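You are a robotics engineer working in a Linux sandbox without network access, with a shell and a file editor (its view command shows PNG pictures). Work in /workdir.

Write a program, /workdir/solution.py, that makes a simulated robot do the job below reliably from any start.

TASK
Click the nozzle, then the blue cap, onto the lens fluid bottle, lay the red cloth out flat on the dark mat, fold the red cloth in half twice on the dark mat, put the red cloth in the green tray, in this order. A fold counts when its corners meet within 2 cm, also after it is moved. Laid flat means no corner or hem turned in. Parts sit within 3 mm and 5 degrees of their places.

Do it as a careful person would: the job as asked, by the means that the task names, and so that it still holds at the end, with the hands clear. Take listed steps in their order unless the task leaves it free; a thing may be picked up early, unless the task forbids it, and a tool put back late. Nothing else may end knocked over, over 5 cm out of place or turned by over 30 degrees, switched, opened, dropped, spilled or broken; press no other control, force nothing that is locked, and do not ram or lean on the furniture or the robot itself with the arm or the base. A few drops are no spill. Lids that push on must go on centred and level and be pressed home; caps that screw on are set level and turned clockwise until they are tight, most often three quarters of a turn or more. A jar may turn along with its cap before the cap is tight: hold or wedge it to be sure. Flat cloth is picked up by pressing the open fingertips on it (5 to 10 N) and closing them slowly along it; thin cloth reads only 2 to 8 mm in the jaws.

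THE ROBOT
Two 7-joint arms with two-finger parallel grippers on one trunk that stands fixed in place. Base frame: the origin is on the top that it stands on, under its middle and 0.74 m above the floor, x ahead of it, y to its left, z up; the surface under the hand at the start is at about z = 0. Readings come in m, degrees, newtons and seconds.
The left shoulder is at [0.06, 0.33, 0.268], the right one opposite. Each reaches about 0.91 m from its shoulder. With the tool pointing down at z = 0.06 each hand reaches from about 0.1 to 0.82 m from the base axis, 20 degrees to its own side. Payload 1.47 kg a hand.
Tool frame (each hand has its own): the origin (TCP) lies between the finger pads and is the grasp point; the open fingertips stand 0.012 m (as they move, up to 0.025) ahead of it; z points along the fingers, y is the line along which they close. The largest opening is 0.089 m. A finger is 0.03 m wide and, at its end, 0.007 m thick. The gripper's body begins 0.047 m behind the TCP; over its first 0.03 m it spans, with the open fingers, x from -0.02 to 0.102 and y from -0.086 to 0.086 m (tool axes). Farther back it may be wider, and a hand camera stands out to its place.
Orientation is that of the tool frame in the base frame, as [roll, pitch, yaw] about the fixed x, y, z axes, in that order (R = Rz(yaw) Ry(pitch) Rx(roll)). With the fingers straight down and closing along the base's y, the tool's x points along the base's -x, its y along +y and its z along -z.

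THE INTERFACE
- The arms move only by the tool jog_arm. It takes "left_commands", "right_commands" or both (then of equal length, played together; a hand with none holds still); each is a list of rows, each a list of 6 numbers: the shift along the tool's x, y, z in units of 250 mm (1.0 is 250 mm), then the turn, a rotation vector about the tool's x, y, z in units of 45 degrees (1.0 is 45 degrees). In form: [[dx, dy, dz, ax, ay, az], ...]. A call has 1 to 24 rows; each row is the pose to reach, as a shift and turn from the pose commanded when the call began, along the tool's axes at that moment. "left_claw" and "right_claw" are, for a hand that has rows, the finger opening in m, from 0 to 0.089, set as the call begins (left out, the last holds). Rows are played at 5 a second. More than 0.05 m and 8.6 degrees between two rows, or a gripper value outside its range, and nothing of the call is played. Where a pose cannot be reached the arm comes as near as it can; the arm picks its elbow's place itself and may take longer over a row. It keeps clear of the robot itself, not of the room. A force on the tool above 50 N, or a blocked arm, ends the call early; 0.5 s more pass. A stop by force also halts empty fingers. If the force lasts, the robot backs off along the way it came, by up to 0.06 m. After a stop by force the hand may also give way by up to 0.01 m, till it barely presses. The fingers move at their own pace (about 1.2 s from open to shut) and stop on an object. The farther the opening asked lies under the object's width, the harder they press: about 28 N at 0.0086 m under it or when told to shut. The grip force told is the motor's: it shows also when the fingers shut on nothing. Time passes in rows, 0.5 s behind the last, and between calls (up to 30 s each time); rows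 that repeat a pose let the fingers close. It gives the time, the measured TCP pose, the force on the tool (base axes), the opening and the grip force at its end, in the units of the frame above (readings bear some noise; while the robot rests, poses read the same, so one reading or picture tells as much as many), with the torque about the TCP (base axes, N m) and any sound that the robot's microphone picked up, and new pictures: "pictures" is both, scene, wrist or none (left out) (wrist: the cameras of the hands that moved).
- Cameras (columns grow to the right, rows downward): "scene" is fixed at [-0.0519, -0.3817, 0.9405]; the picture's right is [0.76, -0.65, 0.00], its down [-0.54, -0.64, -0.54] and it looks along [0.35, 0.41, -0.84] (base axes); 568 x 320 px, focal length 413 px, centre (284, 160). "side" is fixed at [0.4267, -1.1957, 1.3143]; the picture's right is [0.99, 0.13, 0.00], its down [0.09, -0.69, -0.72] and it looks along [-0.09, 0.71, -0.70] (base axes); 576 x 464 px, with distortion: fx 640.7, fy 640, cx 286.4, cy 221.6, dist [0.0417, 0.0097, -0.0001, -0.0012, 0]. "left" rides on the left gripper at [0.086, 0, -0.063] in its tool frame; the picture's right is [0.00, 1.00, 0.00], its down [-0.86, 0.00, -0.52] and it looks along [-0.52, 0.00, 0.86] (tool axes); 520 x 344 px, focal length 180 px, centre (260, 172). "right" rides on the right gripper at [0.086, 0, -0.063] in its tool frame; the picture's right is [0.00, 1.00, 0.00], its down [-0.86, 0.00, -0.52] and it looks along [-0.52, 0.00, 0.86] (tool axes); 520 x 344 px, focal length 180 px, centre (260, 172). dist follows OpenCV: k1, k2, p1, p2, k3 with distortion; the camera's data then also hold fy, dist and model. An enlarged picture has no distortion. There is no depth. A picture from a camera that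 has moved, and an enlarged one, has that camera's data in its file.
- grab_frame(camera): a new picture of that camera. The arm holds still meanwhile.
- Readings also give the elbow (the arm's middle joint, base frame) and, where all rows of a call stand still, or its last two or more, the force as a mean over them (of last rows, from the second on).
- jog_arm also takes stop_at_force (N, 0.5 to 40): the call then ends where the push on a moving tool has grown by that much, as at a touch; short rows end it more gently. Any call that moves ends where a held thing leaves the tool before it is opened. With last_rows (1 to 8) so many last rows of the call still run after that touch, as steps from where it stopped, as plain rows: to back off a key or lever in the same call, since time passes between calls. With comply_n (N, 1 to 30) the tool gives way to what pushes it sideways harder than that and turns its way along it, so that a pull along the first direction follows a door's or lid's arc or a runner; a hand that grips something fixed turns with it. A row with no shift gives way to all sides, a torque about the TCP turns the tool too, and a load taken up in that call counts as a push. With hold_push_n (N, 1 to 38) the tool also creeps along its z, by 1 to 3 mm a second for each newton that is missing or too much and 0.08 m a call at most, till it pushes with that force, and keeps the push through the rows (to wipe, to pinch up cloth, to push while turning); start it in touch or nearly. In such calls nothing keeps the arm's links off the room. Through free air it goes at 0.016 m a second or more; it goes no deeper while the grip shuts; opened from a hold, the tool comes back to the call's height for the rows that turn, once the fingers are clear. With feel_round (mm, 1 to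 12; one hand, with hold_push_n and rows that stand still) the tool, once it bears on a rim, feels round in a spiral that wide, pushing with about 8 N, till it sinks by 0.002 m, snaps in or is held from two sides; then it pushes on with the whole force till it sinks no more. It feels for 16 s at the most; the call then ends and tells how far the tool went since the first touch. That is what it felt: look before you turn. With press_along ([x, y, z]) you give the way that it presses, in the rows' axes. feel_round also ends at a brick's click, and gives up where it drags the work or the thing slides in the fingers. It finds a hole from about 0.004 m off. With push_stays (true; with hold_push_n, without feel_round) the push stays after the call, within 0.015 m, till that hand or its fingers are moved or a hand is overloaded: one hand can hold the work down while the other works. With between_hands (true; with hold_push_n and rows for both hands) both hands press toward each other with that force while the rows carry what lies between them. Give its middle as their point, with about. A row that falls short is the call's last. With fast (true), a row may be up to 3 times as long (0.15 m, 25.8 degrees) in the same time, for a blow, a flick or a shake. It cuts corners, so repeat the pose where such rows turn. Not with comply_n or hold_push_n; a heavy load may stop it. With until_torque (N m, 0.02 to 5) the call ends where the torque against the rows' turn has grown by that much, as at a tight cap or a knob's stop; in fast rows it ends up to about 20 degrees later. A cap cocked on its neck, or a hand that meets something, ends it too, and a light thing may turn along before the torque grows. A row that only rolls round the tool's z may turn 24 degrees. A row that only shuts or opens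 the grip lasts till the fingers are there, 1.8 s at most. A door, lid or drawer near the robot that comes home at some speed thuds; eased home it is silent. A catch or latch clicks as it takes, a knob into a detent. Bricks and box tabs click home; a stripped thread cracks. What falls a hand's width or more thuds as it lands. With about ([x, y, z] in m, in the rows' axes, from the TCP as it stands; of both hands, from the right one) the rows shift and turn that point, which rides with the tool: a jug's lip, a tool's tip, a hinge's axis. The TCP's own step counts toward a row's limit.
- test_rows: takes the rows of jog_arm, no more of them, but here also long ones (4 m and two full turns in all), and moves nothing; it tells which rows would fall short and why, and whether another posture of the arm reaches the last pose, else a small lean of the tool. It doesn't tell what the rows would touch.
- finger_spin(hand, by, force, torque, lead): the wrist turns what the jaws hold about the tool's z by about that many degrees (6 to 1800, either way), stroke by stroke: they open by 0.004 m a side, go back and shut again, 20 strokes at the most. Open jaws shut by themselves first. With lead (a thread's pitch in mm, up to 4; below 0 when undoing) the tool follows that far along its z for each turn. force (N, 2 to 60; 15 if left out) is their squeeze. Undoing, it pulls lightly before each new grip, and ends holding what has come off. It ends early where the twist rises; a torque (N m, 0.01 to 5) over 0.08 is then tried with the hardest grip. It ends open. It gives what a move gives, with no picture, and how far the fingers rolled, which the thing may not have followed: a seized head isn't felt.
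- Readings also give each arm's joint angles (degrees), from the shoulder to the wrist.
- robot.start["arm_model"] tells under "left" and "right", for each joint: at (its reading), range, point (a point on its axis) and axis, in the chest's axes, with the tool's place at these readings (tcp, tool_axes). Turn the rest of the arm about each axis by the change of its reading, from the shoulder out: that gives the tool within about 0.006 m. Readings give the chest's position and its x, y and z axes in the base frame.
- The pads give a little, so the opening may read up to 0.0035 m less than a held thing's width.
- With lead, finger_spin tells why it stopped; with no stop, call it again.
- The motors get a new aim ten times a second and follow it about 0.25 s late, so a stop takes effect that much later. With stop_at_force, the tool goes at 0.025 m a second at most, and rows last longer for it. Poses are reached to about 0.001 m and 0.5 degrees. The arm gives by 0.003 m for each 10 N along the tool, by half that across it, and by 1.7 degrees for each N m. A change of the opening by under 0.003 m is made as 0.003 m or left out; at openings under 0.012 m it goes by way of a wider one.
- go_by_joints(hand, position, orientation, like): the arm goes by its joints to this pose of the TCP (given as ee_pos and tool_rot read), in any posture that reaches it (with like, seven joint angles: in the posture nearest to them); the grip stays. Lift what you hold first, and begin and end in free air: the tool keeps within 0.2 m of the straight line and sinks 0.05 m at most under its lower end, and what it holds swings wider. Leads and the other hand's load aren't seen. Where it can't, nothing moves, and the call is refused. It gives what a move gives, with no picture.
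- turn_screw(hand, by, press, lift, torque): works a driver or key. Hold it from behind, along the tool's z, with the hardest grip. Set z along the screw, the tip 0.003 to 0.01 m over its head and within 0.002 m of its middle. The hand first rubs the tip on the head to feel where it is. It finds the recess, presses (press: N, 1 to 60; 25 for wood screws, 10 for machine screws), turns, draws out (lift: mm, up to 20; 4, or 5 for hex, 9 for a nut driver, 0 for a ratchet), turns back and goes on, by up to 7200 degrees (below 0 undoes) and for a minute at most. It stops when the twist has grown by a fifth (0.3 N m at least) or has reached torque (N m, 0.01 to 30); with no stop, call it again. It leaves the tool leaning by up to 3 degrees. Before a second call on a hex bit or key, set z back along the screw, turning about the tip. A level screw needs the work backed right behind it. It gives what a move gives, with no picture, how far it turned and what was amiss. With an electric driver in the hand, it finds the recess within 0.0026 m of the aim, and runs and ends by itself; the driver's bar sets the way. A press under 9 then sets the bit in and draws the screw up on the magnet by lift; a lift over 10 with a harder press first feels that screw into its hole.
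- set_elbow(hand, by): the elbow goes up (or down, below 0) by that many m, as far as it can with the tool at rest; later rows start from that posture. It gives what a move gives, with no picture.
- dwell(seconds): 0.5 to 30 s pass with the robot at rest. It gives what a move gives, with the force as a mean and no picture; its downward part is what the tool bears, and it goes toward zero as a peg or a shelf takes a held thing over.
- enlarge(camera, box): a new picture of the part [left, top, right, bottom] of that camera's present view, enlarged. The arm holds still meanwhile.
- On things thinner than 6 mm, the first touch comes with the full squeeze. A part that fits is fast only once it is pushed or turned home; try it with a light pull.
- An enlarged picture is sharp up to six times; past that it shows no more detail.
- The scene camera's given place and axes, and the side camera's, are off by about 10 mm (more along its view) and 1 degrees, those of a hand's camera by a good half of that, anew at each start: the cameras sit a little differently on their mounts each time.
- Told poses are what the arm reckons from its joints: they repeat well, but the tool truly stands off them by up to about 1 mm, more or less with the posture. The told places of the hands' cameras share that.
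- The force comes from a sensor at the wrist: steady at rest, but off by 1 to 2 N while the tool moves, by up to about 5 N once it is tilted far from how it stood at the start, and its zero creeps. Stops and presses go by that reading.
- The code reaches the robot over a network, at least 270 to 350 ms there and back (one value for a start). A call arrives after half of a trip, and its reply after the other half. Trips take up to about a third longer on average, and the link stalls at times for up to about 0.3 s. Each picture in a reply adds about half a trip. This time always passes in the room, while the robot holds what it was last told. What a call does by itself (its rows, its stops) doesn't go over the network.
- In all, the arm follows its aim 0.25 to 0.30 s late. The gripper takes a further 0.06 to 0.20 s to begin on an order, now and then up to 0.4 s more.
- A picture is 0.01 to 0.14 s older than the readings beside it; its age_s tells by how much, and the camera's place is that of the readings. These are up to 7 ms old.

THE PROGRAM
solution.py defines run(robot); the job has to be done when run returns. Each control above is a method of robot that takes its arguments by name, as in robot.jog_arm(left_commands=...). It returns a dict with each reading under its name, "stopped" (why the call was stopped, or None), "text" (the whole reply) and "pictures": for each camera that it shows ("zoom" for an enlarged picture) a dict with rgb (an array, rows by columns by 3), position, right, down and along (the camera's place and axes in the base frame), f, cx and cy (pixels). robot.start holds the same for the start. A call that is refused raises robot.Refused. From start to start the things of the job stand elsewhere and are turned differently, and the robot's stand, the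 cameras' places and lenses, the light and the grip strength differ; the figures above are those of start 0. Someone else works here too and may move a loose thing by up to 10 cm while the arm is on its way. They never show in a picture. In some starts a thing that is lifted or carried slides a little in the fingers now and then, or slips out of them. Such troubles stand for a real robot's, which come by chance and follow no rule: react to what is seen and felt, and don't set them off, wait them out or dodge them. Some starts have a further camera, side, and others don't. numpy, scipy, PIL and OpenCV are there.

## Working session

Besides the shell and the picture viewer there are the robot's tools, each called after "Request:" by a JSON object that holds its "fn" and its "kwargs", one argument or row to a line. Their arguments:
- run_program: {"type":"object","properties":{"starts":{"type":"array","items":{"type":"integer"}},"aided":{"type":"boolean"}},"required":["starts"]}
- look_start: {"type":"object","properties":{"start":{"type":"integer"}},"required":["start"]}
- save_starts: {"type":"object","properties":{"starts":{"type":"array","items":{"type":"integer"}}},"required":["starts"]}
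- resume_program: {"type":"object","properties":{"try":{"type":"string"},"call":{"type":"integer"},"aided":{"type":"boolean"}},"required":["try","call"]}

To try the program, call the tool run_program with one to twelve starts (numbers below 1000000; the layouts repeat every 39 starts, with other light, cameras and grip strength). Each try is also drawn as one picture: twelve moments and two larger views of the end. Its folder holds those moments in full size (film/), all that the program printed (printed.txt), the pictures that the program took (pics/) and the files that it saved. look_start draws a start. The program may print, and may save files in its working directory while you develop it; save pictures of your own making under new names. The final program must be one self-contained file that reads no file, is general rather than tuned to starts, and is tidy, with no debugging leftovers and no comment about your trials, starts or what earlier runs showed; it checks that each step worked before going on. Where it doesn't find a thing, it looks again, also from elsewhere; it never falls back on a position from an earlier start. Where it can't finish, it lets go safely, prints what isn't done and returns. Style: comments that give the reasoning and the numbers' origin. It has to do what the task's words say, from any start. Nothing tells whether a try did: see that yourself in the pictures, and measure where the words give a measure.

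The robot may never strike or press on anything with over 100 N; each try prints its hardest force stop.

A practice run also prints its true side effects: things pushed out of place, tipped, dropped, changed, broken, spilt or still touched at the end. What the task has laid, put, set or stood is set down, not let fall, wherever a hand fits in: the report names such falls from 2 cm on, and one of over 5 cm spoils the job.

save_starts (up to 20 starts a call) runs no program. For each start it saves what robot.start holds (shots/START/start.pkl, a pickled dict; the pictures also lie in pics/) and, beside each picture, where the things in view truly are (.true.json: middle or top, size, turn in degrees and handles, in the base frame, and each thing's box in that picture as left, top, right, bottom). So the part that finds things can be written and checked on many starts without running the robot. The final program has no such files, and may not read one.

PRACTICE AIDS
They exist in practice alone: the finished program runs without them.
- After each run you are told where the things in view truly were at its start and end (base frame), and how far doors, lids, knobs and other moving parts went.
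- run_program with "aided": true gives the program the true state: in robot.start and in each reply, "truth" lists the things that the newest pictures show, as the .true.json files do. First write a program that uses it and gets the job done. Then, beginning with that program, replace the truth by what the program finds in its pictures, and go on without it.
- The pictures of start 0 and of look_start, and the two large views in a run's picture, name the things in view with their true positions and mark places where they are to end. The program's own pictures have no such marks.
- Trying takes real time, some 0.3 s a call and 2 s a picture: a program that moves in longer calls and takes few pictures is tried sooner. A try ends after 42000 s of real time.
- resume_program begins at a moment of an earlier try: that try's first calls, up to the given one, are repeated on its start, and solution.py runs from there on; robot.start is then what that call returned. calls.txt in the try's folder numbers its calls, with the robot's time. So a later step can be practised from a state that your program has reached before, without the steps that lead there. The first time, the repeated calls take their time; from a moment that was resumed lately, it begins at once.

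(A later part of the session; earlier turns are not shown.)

```bash
cd /workdir && ls && wc -l dev/*.py && cat build.sh && cat dev/r19.py
```

```text
__pycache__
build.sh
dev
pics
queue.txt
runs
shots
solution.py
start0
tools
views
    37 dev/aid.py
    13 dev/aid2.py
    33 dev/aid3.py
   347 dev/assemble.py
   344 dev/assemble_v4.py
   147 dev/bench.py
   126 dev/bench_v4.py
   212 dev/cloth.py
   176 dev/cloth_v2.py
   184 dev/cloth_v3.py
   179 dev/cloth_v4.py
   208 dev/cloth_v5.py
   135 dev/clothsee.py
    40 dev/devtools.py
    23 dev/e1.py
    24 dev/e2.py
    24 dev/e3.py
    18 dev/e4.py
   360 dev/flatten.py
   284 dev/flatten_v2.py
   302 dev/flatten_v4.py
   319 dev/flatten_v5.py
   247 dev/fold.py
    86 dev/fold2x.py
   173 dev/fold_v2.py
   193 dev/fold_v3.py
   247 dev/fold_v4.py
   256 dev/fold_v5.py
   251 dev/fold_v6.py
    92 dev/lib0.py
   233 dev/motion.py
   215 dev/motion_v4.py
   410 dev/old_cloth.py
    34 dev/r10.py
    17 dev/r11.py
    46 dev/r12.py
     9 dev/r13.py
    26 dev/r14.py
    57 dev/r15.py
    48 dev/r16.py
    34 dev/r17.py
    37 dev/r18.py
    42 dev/r19.py
     3 dev/r6.py
     9 dev/r7.py
    27 dev/r8.py
    43 dev/r9.py
    21 dev/res.py
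    77 dev/space.py
    75 dev/space_v4.py
   137 dev/things.py
   226 dev/vision.py
    37 dev/x1.py
    18 dev/x2.py
    34 dev/x3.py
    56 dev/x4.py
   133 dev/x5.py
   110 dev/x6.py
    69 dev/x7.py
    34 dev/xbase.py
  7397 total
#!/bin/sh
cd /workdir; f=""; for p in "$@"; do f="$f dev/$p.py"; done; cat $f > solution.py; python3 -m py_compile solution.py
def lanes(fo,sh,front):
    s=fo.closed_side(sh,front); f=lambda side,sh_:round(1000*np.ptp(sh.span(*sh.lane(side%4,sh_))))
    LOG('LANES along',[f(s,x) for x in (.04,.25,.5,.75,.96)],'across(from open)',[f(s+1,x) for x in (.94,.75,.5,.25,.08)],'area %.3f'%(sh.area/SIDE**2))
def cycle(b,fl,fo,out):
    n0=COUNT[0]; sh=fl.lay_flat(); LOG('STAGE flat',COUNT[0]-n0); out.append('flat%d'%(COUNT[0]-n0))
    closed=fo.fold_once(sh)
    if closed is None: LOG('STAGE fold1 none'); out.append('none1'); return
    order1=list(ORDER)
    for share in TRIALS:
        if b.reading['time']>TRIAL_UNTIL: break
        sh=fo.view(tag='trial'); room,poses=fo.strip_grips(sh,closed,share)
        if room<0: continue
        ORDER[:]=order1; sort_corners(fo,sh,poses)
        fo.pinch_strip(poses); out.append('%s/%s:%d'%(V.now['order'],V.now['end'],1e4*b.opening('right'))); fo.ridges(1,1)
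    for k in range(3):
        ORDER[:]=order1
        sh=fo.view(tag='strip'); LOG('STAGE fold1'); front=None; lanes(fo,sh,closed)
        if not (0.115<sh.sides.min() and np.sort(sh.sides)[1]<0.17 and np.sort(sh.sides)[2]>0.26): out.append('badstrip'); return
        front=fo.fold_again(sh,closed)
        if front is not None: break
        LOG('STAGE fold2 none'); out.append('none2')
    if front is None: return
    def look(tag,code):
        sh=fo.view(tag=tag); LOG('STAGE',tag,'spread %.0f'%(1000*spread_of(sh.C))); out.append(code+'%.0f'%(1000*spread_of(sh.C))); lanes(fo,sh,front); return sh
    for k in range(2):
        sh=look('packet','P')
        if sh.sides.max()>0.2: return
        way=fo.to_tray(sh,front)
        if way is not None: break
        out.append('nocarry')
    else: return
    front=way; sh=look('tray','T')
def run(robot):
    out=[]
    try:
        b=setup(robot,ASSEMBLE); fl=Flattener(b); fo=Folder(b); LOG('PLACE',fl.place)
        try: cycle(b,fl,fo,out)
        except Setback as e: LOG('SETBACK',e); out.append('setback')
    except (Failed,robot.Refused) as e: LOG('EXC',repr(e)[:300]); out.append('EXC')
    except Exception: LOG('EXC',traceback.format_exc()); out.append('BUG')
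    pickle.dump(DATA,open('data.pkl','wb')); print(*out)
ROUNDS=17; ASSEMBLE=False; TRIALS=(.2,.8,.35,.65); TRIAL_UNTIL=620
```

```bash
cd /workdir && cat dev/flatten.py
```

```text
def grips_at(shape, tip, toward):
    """Places to pinch a tip, each with the azimuth of the ridge that the jaws will raise; the best first."""
    arms = sorted(tip.arms, key=lambda arm: -arm @ toward)
    if 72 < tip.angle < 108 and tip.chance > 0.3:
        # A square corner is taken just inside one hem, best with the ridge along the line that will be
        # pulled taut; a tab stays under the outer finger, which later draws the ridge out again.
        grips = [(tip.xy + along * 0.013 + across * 0.031, azimuth(-along)) for along, across in (arms, arms[::-1])]
        grips = [grip for grip in grips if shape.depth(grip[0]) > 0.007]
        if grips:
            return grips
    # Otherwise go in toward the bulk of the cloth nearby: a crease made close to a corner stays as a dog-ear.
    cloth = shape.plan.place(np.argwhere(shape.mask)[::5, ::-1])
    inward = unit(cloth[np.linalg.norm(cloth - tip.xy, axis=1) < 0.06].mean(axis=0) - tip.xy)
    if tip.angle > 140:
        return [(tip.xy + inward * 0.031, azimuth(inward) + 90 + turn) for turn in (0, 30, -30)]
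    return [(tip.xy + inward * 0.045, azimuth(-inward) + turn) for turn in (0, 35, -35)]


def pair_worth(shape, a, b):
    """How well two tips promise to open the cloth. Best are the two ends of one hem."""
    length, worth = dist(a.xy, b.xy), 0.0
    for tip, other in ((a, b), (b, a)):
        aside = np.degrees(np.arccos(np.clip(max(arm @ unit(other.xy - tip.xy) for arm in tip.arms), -1, 1)))
        worth += tip.chance * np.interp(aside, (12, 35), (2.0, 1.0))
    # Tips farther apart than a hem is long would fold the cloth to a triangle.
    return worth + np.interp(length, (0.15, 0.27, 0.305, 0.33), (0.0, 1.0, 1.0, -0.5 if shape.area < 0.4 * SIDE ** 2 else -2.5))


def hem_pairs(shape, corner):
    """(worth, corner, point) for points part of the way along a corner's two hems.

    Hung from such a pair, the cloth lets the corner's other hem fall straight, which brings out the next corner.
    """
    for way, length in itertools.product((1, -1), (0.17, 0.2, 0.145)):
        along = shape.follow(corner, way)
        beyond = along[np.linalg.norm(shape.line[along] - corner.xy, axis=1) > length]
        if len(beyond):
            point = Tip(shape, beyond[0])
            point.angle, point.chance = 180, 0.0
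            point.k = "h"  #DEV
            # Of a heap, hardly any other tip is what it seems.
            yield 2 * corner.chance + 8 * min(shape.straight_run(corner, way), 0.15) - 3 * abs(length - 0.17) \
                + (0.7 if shape.area < 0.4 * SIDE ** 2 else -0.4), corner, point


class Flattener(ClothWork):
    """Lays the cloth out flat on the mat."""

    def __init__(self, bench):
        super().__init__(bench)
        self.random = np.random.default_rng(0)
        self.last_held, self.missed, self.last_area, self.chanciness = [], [], 0.0, 0.0
        self.swept, self.pulls, self.slides, self.turned = [], 0, 0, False
        # The flat cloth is to lie as far right as tray and bottle allow, for the right arm's reach.
        mat = self.room.mat
        for y in np.arange(max(mat.middle[1] - 0.06, 0.10), mat.middle[1] + 0.08, 0.01):
            sheet = Rectangle((0.41, y), 0, (SIDE + 0.08, SIDE))
            hem = np.linspace(*sheet.corners()[2:], 9)
            if self.room.tray.outside(hem).min() > 0.04 and sheet.outside(self.room.things["bottle"]) > 0.07:
                break
        self.place = sheet.middle

    def lay_flat(self):
        """Spread the cloth by its best corners until it lies open, then sweep out what is left."""
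        self.swept, self.pulls, self.slides, self.turned = [], 0, 0, False
        for _ in range(ROUNDS):
            shape = self.view(tag="flat")
            try:
                if not self.improve(shape):
                    return shape
            except Setback as setback:
                print("Trying again:", setback)
        raise Failed("the cloth would not lie flat")

    def improve(self, shape):
        """Do the one thing that the cloth needs most. False if it lies flat already."""
        on_mat = self.room.mat.outside(shape.line).max() < 0 < self.room.tray.outside(shape.line).min() - 0.005
        # Turned over, the cloth has the strip that was held lying on its top, and is that much shorter.
        area, side = (0.66, 0.18) if self.turned else (0.8, 0.22)
        lies_open = shape.area > area * SIDE ** 2 and shape.sides.min() > side and shape.missing.max() < 0.05
        if lies_open and not on_mat and self.slide(shape, self.place - shape.middle):
            return True
        if on_mat and lies_open:
            faults = self.faults(shape)
            LOG("FAULTS", [(round(1000 * f[0]), f[1], f[2]) for f in faults if f[0] > 0.008])  #DEV
            if self.sweep_worst(shape, faults):
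                return True
            # Creases shorten a lane a little, but a turned hem costs 5 % of the area and a turned corner 10 mm.
            if max(faults)[0] < (0.02 if shape.area > 0.995 * SIDE ** 2 and shape.missing.max() < 0.009 else 0.012):
                self.pulls += 1
                return self.pulls <= 2 and self.square_up(shape)
        # What sweeping leaves is folded under. A large flap falls open when the cloth hangs; a
        # small one has set, and has to come to the top.
        stuck = shape.area < self.last_area + 0.03 * SIDE ** 2
        turn_over = on_mat and lies_open and len(self.swept) > 0 and (stuck or shape.missing.max() < 0.025)
        plans = self.plan_spread(shape, stuck, turn_over, self.last_held)
        self.swept, self.pulls, self.slides, self.turned = [], 0, 0, turn_over
        self.last_held, self.last_area = [], 0.0 if turn_over else shape.area
        for poses, path, way in itertools.islice(plans, 3):
            if self.feasible(poses, path):
                self.spread(poses, path, way)
                return True
        self.fetch(shape)
        return True

    def slide(self, shape, by):
        """Drag the open cloth along the mat, pressing on its leading corner. False if that can't be done."""
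        self.slides += 1
        corner = max(shape.corners, key=lambda corner: corner @ by)
        xy, options = corner + unit(shape.middle - corner) * 0.045, []
        for hand, turn in itertools.product(HANDS, range(0, 360, 45)):
            poses = [by_fingertips(hand, place, arm_azimuth(hand, xy) + turn) for place in (xy, xy + by)]
            room = min(self.grip_room({hand: pose}) for pose in poses)
            options.append((min(room, 0.015) - strain({hand: poses[0]}), room, hand, *poses))
        _, room, hand, first, last = max(options, key=lambda option: option[0])
        LOG("SLIDE room %.3f" % room, hand, xy, by)  #DEV
        if room < 0 or self.slides > 3:
            return False
        mark(self, [xy, xy + by], "slide")  #DEV
        self.hover({hand: first})
        self.set_on({hand: first}, 0.012)
        self.bench.stay([hand], 2, hold_push_n=4)
        self.bench.shift([hand], by, speed=0.05, rest=1, hold_push_n=4)
        self.withdraw([hand])
        self.room.things["cloth"] = shape.middle + by
        self.swept = [(xy + by, way, shortfall) for xy, way, shortfall in self.swept]
        return True

    def feasible(self, poses, path):
        """Bring the hands over their grips, and ask the robot whether it could go on from there."""
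        try:
            self.hover(poses)
        except Setback:
            return False
        return self.bench.can_go({hand: [poses[hand]] + steps for hand, steps in by_hand(path).items()})

    def fetch(self, shape):
        """Lift the cloth by one tip, so that it unfolds by its weight, and draw it out on the mat."""
        options = []
        for tip in shape.tips:
            worth = tip.chance + 0.2 * self.random.random()
            for xy, ridge in grips_at(shape, tip, tip.arms[0])[:2]:
                for hand in HANDS:
                    for yaw in (ridge, ridge + 180):
                        pose = astride(hand, xy, yaw)
                        # In the end the cloth trails behind the hand as it lay, with the same face up.
                        last = pose.yaw + wrap(azimuth(-self.DRAW[hand]) - azimuth(tip.inward))
                        twist = abs(last - arm_azimuth(hand, self.place))
                        if self.grip_room({hand: pose}) > 0:
                            cost = np.linalg.norm(pose.lean) / 30 + max(twist - 100, 0) / 200 + arm_radius(hand, xy)
                            options.append((worth - cost - 30 * strain({hand: pose}), hand, pose, last))
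        if not options:
            raise Failed("the cloth shows no tip to take it by")
        _, hand, pose, last = max(options, key=lambda option: option[0])
        mark(self, [pose.xy], "fetch " + hand[0])  #DEV
        self.hover({hand: pose})
        if self.pinch({hand: pose}):
            self.draw_out(hand, last)
        else:
            self.withdraw([hand])

    DRAW = {"left": heading(80), "right": heading(-80)}     # each hand draws toward its own side

    def draw_out(self, hand, yaw):
        """Carry the cloth, hanging from one hand, to the other side of the mat and draw it back across."""
        bench, way = self.bench, self.DRAW[hand]
        held = bench.aim[hand].but(lean=(0, 0))
        yaw = np.clip(yaw, *(arm_azimuth(hand, self.place) + np.array([-125, 125])))
        middle = self.room.mat.middle
        ends = [Pose(self.place + way * 0.15 + (-0.05, 0.03 + aside), 0.03, yaw) for aside in np.arange(0, 0.08, 0.01)]
        end = max(ends, key=lambda end: min(self.room.margin({hand: within_reach(hand, end.but(xy=end.xy + way * 0.02))}), 0.008)).xy
        start = end - way * 0.335
        start[1] = np.clip(start[1], middle[1] - 0.13, bench.parking["left"].xy[1] - 0.22)
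        # Hanging by a corner the cloth is 0.41 m long; from 0.54 m it clears the bottle.
        high = [held.but(z=0.25), held.but(z=0.54), Pose((held.xy + start) / 2, 0.54, (held.yaw + yaw) / 2),
                Pose(start, 0.48, yaw)]
        self.carry([{hand: pose} for pose in high], rest=5)
        low = [Pose(start + way * 0.01, 0.40, yaw)] + [Pose(end + way * run, z, yaw) for run, z in ((-0.025, 0.07), (0.005, 0.045), (0, 0.03))]
        self.carry([{hand: pose} for pose in low], speed=0.15)
        self.unpinch([hand], way)
        self.room.things["cloth"] = self.place

    def plan_spread(self, shape, stuck, turn_over, last_held):
        """Grips on pairs of tips that the two hands can take, with the way to carry them; the most promising first."""
        offers = [(pair_worth(shape, a, b), a, b) for a, b in itertools.combinations(shape.tips, 2)]
        offers += [pair for tip in shape.tips if tip.chance > 0.4 and not turn_over for pair in hem_pairs(shape, tip)]
        pairs = []
        for worth, a, b in offers:
            # The same two tips again would only bring the same result.
            again = sum(min(dist(xy, a.xy), dist(xy, b.xy)) < 0.07 for xy in last_held) == 2
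            missed = sum(min(dist(xy, a.xy), dist(xy, b.xy)) < 0.05 for xy in self.missed)
            if dist(a.xy, b.xy) > 0.12 and worth > 0:
                pairs.append((worth + self.chanciness * self.random.random() - 2.0 * (again and stuck) - missed, a, b))
        self.chanciness = min(self.chanciness + 0.1, 0.5)
        for _, a, b in sorted(pairs, key=lambda pair: -pair[0])[:12]:
            ways = [*self.ways_to_hang(shape, a, b, turn_over), *self.ways_to_hang(shape, b, a, turn_over)]
            if ways:
                LOG("PAIR", a.k, b.k, round(dist(a.xy, b.xy), 2), "worth %.2f" % _, "over", turn_over)  #DEV
                yield max(ways, key=lambda option: option[0])[1:]

    def stances(self, shape, hand, tip, toward):
        """(cost, pose) for the ways in which a hand can stand on a tip."""
        for rank, (xy, ridge) in enumerate(grips_at(shape, tip, toward)):
            for flip, lean in itertools.product((0, 180), (0, 12)):
                # Hands that stand close have to lean away from each other.
                pose = astride(hand, xy, ridge + flip, heading(ridge) * lean * np.sign(heading(ridge) @ toward))
                if self.grip_room({hand: pose}) > 0.002:
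                    yield rank / 200 + flip / 90000 + np.linalg.norm(pose.lean) / 1500, pose

    def ways_to_hang(self, shape, left, right, turn_over):
        """Workable ways (score, grips, path, direction of the lay) for these tips in these hands."""
        line = unit(left.xy - right.xy)
        if abs(wrap(90 - azimuth(line))) > 115:
            return
        stances = itertools.product(self.stances(shape, "left", left, -line), self.stances(shape, "right", right, line))
        grips = ((a + b, dict(zip(HANDS, poses))) for (a, b), poses in
                 sorted((tuple(zip(*pair)) for pair in stances), key=lambda pair: sum(pair[0])))
        for cost, poses in itertools.islice((grip for grip in grips if self.grip_room(grip[1]) > 0.002), 6):
            # Drawn on the way that it already trails, the cloth keeps the same face up.
            middle, turn = midpoint(poses), wrap(90 - bearing(poses))
            way = 1 if ((middle - shape.middle) @ heading(-turn) > -0.02) != turn_over else -1
            hang = np.array([0.225 if way > 0 else self.room.mat.middle[0] + 0.18, self.place[1]])
            # Off the mat the cloth goes up first, to pass over the bottle.
            shares = np.linspace(0, 1, 7) ** (1 if self.room.mat.outside(shape.middle) < 0 else 2.2)
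            path = [carried(upright(poses), middle + (hang - middle) * t, z, turn * t)
                    for t, z in zip(shares, (0.14, 0.25, 0.36, 0.38, 0.38, 0.38, 0.38))]
            # Near the end of its range a wrist stops turning along, and the cloth twists instead.
            twist = 0.0
            for step, share in zip(path, shares):
                for hand, limits in (("left", (-150, 140)), ("right", (-105, 190))):
                    free, middle_yaw = step[hand].yaw, arm_azimuth(hand, step[hand].xy)
                    yaw = free + (np.clip(free, *limits) - free) * min(1, 3 * share)
                    step[hand].yaw = np.clip(yaw, middle_yaw - 163, middle_yaw + 163)
                    twist = max(twist, abs(step[hand].yaw - free))
            steps = [poses] + [eased(step) for step in path]
            halfway = [{hand: a[hand].toward(b[hand], 0.5) for hand in HANDS} for a, b in zip(steps, steps[1:])]
            room = min(self.path_room(path), *(self.room.margin(step) + 0.005 for step in halfway))
            if room > 0.002:
                room = min(room, 0.01) + min(self.path_room(self.lay_path(path[-1], way, self.place[1])[-1:]), 0) / 2
                yield room - (abs(turn) + 10 * twist) / 30000 - cost, poses, path, way

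    @staticmethod
    def lay_path(poses, way, y):
        """Steps that draw the hanging cloth down; the last is where the hands end after letting go.

        It hangs 0.25 m long, and drawing it 0.025 m farther than that pulls it straight. The hands
        land moving backward, so that the tab beyond the jaws is spread out instead of tucked under.
        """
        return [carried(upright(poses), np.array([midpoint(poses)[0] + way * run, y]), z)
                for run, z in ((0.01, 0.29), (0.225, 0.08), (0.285, 0.056), (0.262, 0.03), (0.313, 0.03))]

    def pull_taut(self):
        """Part the hands until the cloth between them pulls with 2 N, then ease off."""
        bench = self.bench
        poses = dict(bench.aim)
        middle, z = midpoint(poses), poses["left"].z
        # Grips on opposite corners are 0.35 m apart; a pull along that line would skew the weave.
        bench.move(carried(poses, middle, z, wider=0.34 - width(poses)), speed=0.025, stop_at_force=2)
        return carried(poses, middle, z, wider=width(bench.aim) - 0.005 - width(poses))

    def spread(self, poses, path, way):
        """Hang the cloth from two tips, pull them apart and draw it down flat across the mat."""
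        bench = self.bench
        mark(self, [p.xy for p in poses.values()], "way %d" % way)  #DEV
        held = self.pinch(poses)
        self.missed = [] if len(held) == 2 else self.missed + [poses[hand].xy for hand in HANDS if hand not in held]
        if len(held) < 2:
            return self.unpinch(HANDS)
        self.carry(path)
        taut = self.pull_taut()
        held = self.holding(HANDS)
        LOG("TAUT %.3f" % width(taut), held)  #DEV
        if len(held) < 2:
            for hand in HANDS:
                if hand not in held:
                    bench.park(hand)
            for hand in held:
                self.draw_out(hand, bench.aim[hand].yaw)
            return
        bench.move(taut, rest=5)
        lays = [self.lay_path(taut, way, self.place[1] + aside) for aside in np.arange(0, 0.09, 0.01)]
        lay = max(lays, key=lambda lay: min(self.path_room(lay[1:]), 0.008))
        # The arms cut corners, so they rest before they turn back.
        self.carry(lay[:3], speed=0.15, rest=1)
        self.carry(lay[3:4], speed=0.06)
        self.last_held = [pose.xy for pose in lay[-1].values()]
        self.unpinch(HANDS, (way, 0), opening=0.036, drag=0.035)
        self.room.things["cloth"] = midpoint(lay[-1]) - (way * 0.13, 0)

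    def faults(self, shape):
        """(shortfall, side, share) for the lanes along both hems and the middle, toward each side."""
        return [(SIDE - np.ptp(shape.span(*shape.lane(side, share))), side, share)
                for side in range(4) for share in (0.02, 0.5, 0.98)]

    def sweep_worst(self, shape, faults):
        """Sweep along the lane that falls shortest, unless that has proved of no use. True if anything was done."""
        options, swept = [], self.swept
        for shortfall, side, share in faults:
            start, end = shape.lane(side, share)
            # The fault lies at the end where the outline falls back, or else where the shading is uneven.
            cut = dist(start, end) - shape.span(start, end)[1]
            start, end = shape.lane(side, np.clip(share, 0.06, 0.94))
            way = unit(end - start)
            rough = shape.roughness(end - way * 0.08, end - way * 0.006)
            in_vain = [was for xy, along, was in swept if was < shortfall + 0.004
                       and dist(xy, end) < 0.06 and (along @ way > 0.7 or shortfall > 0.014)]
            if shortfall > 0.008 and not in_vain and sum(was < shortfall + 0.004 for _, _, was in swept[-2:]) < 2:
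                options.append((shortfall + 2 * cut + rough / 50, shortfall, start, end))
        if not options or len(swept) >= 8:
            return False
        options.sort(key=lambda option: -option[0])
        for rank, (_, shortfall, start, end) in enumerate(options):
            way = unit(end - start)
            # The finger starts behind the free edge of anything that is folded back, and runs out past the hem.
            if self.sweep(start + way * 0.045, end - way * (shortfall + 0.035), start + way * (SIDE + 0.012), shape.middle):
                swept.append((end, way, shortfall))
                return True
            # Where the hands have no room for the worst fault, the cloth is moved.
            if rank == 0 and shortfall > 0.012 and self.slide(shape, 0.04 * unit(self.place + (0, 0.03) - end)):
                return True
        return False

    def sweep(self, pin, start, end, middle):
        """Hold the cloth down with one hand and slide the other's fingertips over it. False if they can't."""
        bench, way, options = self.bench, unit(end - start), []
        inward = left_of(way) * np.sign(left_of(way) @ (middle - pin))
        for hand, inset in itertools.product(HANDS, (0.0, 0.03)):
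            for lean, side, turn in np.ndindex(3, 2, 4):
                poses = {hand: by_fingertips(hand, start, azimuth(way) + 90 + 180 * side, way * 12 * lean),
                         OTHER[hand]: by_fingertips(OTHER[hand], pin + inward * inset, azimuth(way) + 90 * turn)}
                last = within_reach(hand, poses[hand].but(xy=poses[hand].xy + end - start))
                room = min(self.grip_room(poses), self.grip_room({**poses, hand: last}))
                options.append((min(room, 0.015) - strain(poses) - inset / 3 - (room < 0), room, hand, poses, last))
        _, room, hand, poses, last = max(options, key=lambda option: option[0])
        LOG("SWEEP room %.3f" % room, hand, start, end)  #DEV
        if room < 0:
            return False
        mark(self, [start, end], "sweep")  #DEV
        self.hover(poses)
        self.set_on(poses, 0.012)
        bench.stay([OTHER[hand]], 3, hold_push_n=8)
        bench.stay([hand], 2, hold_push_n=3)
        bench.move({hand: last.but(z=bench.aim[hand].z)}, speed=0.04, rest=1, hold_push_n=3)
        self.withdraw(HANDS)
        return True

    def square_up(self, shape):
        """Pull the shorter diagonal out: a woven cloth keeps a skew, which would part the folded corners."""
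        diagonals = np.linalg.norm(shape.corners[:2] - shape.corners[2:], axis=1)
        LOG("SKEW", diagonals)  #DEV
        if np.ptp(diagonals) < 0.006:
            return False
        ends = shape.corners[int(np.argmin(diagonals))::2]
        for a, b in (ends, ends[::-1]):
            way = unit(b - a)
            if self.sweep(a + way * 0.04, b - way * 0.04, b + way * (np.ptp(diagonals) / 2 + 0.006 - 0.04), shape.middle):
                return True
        return False
```

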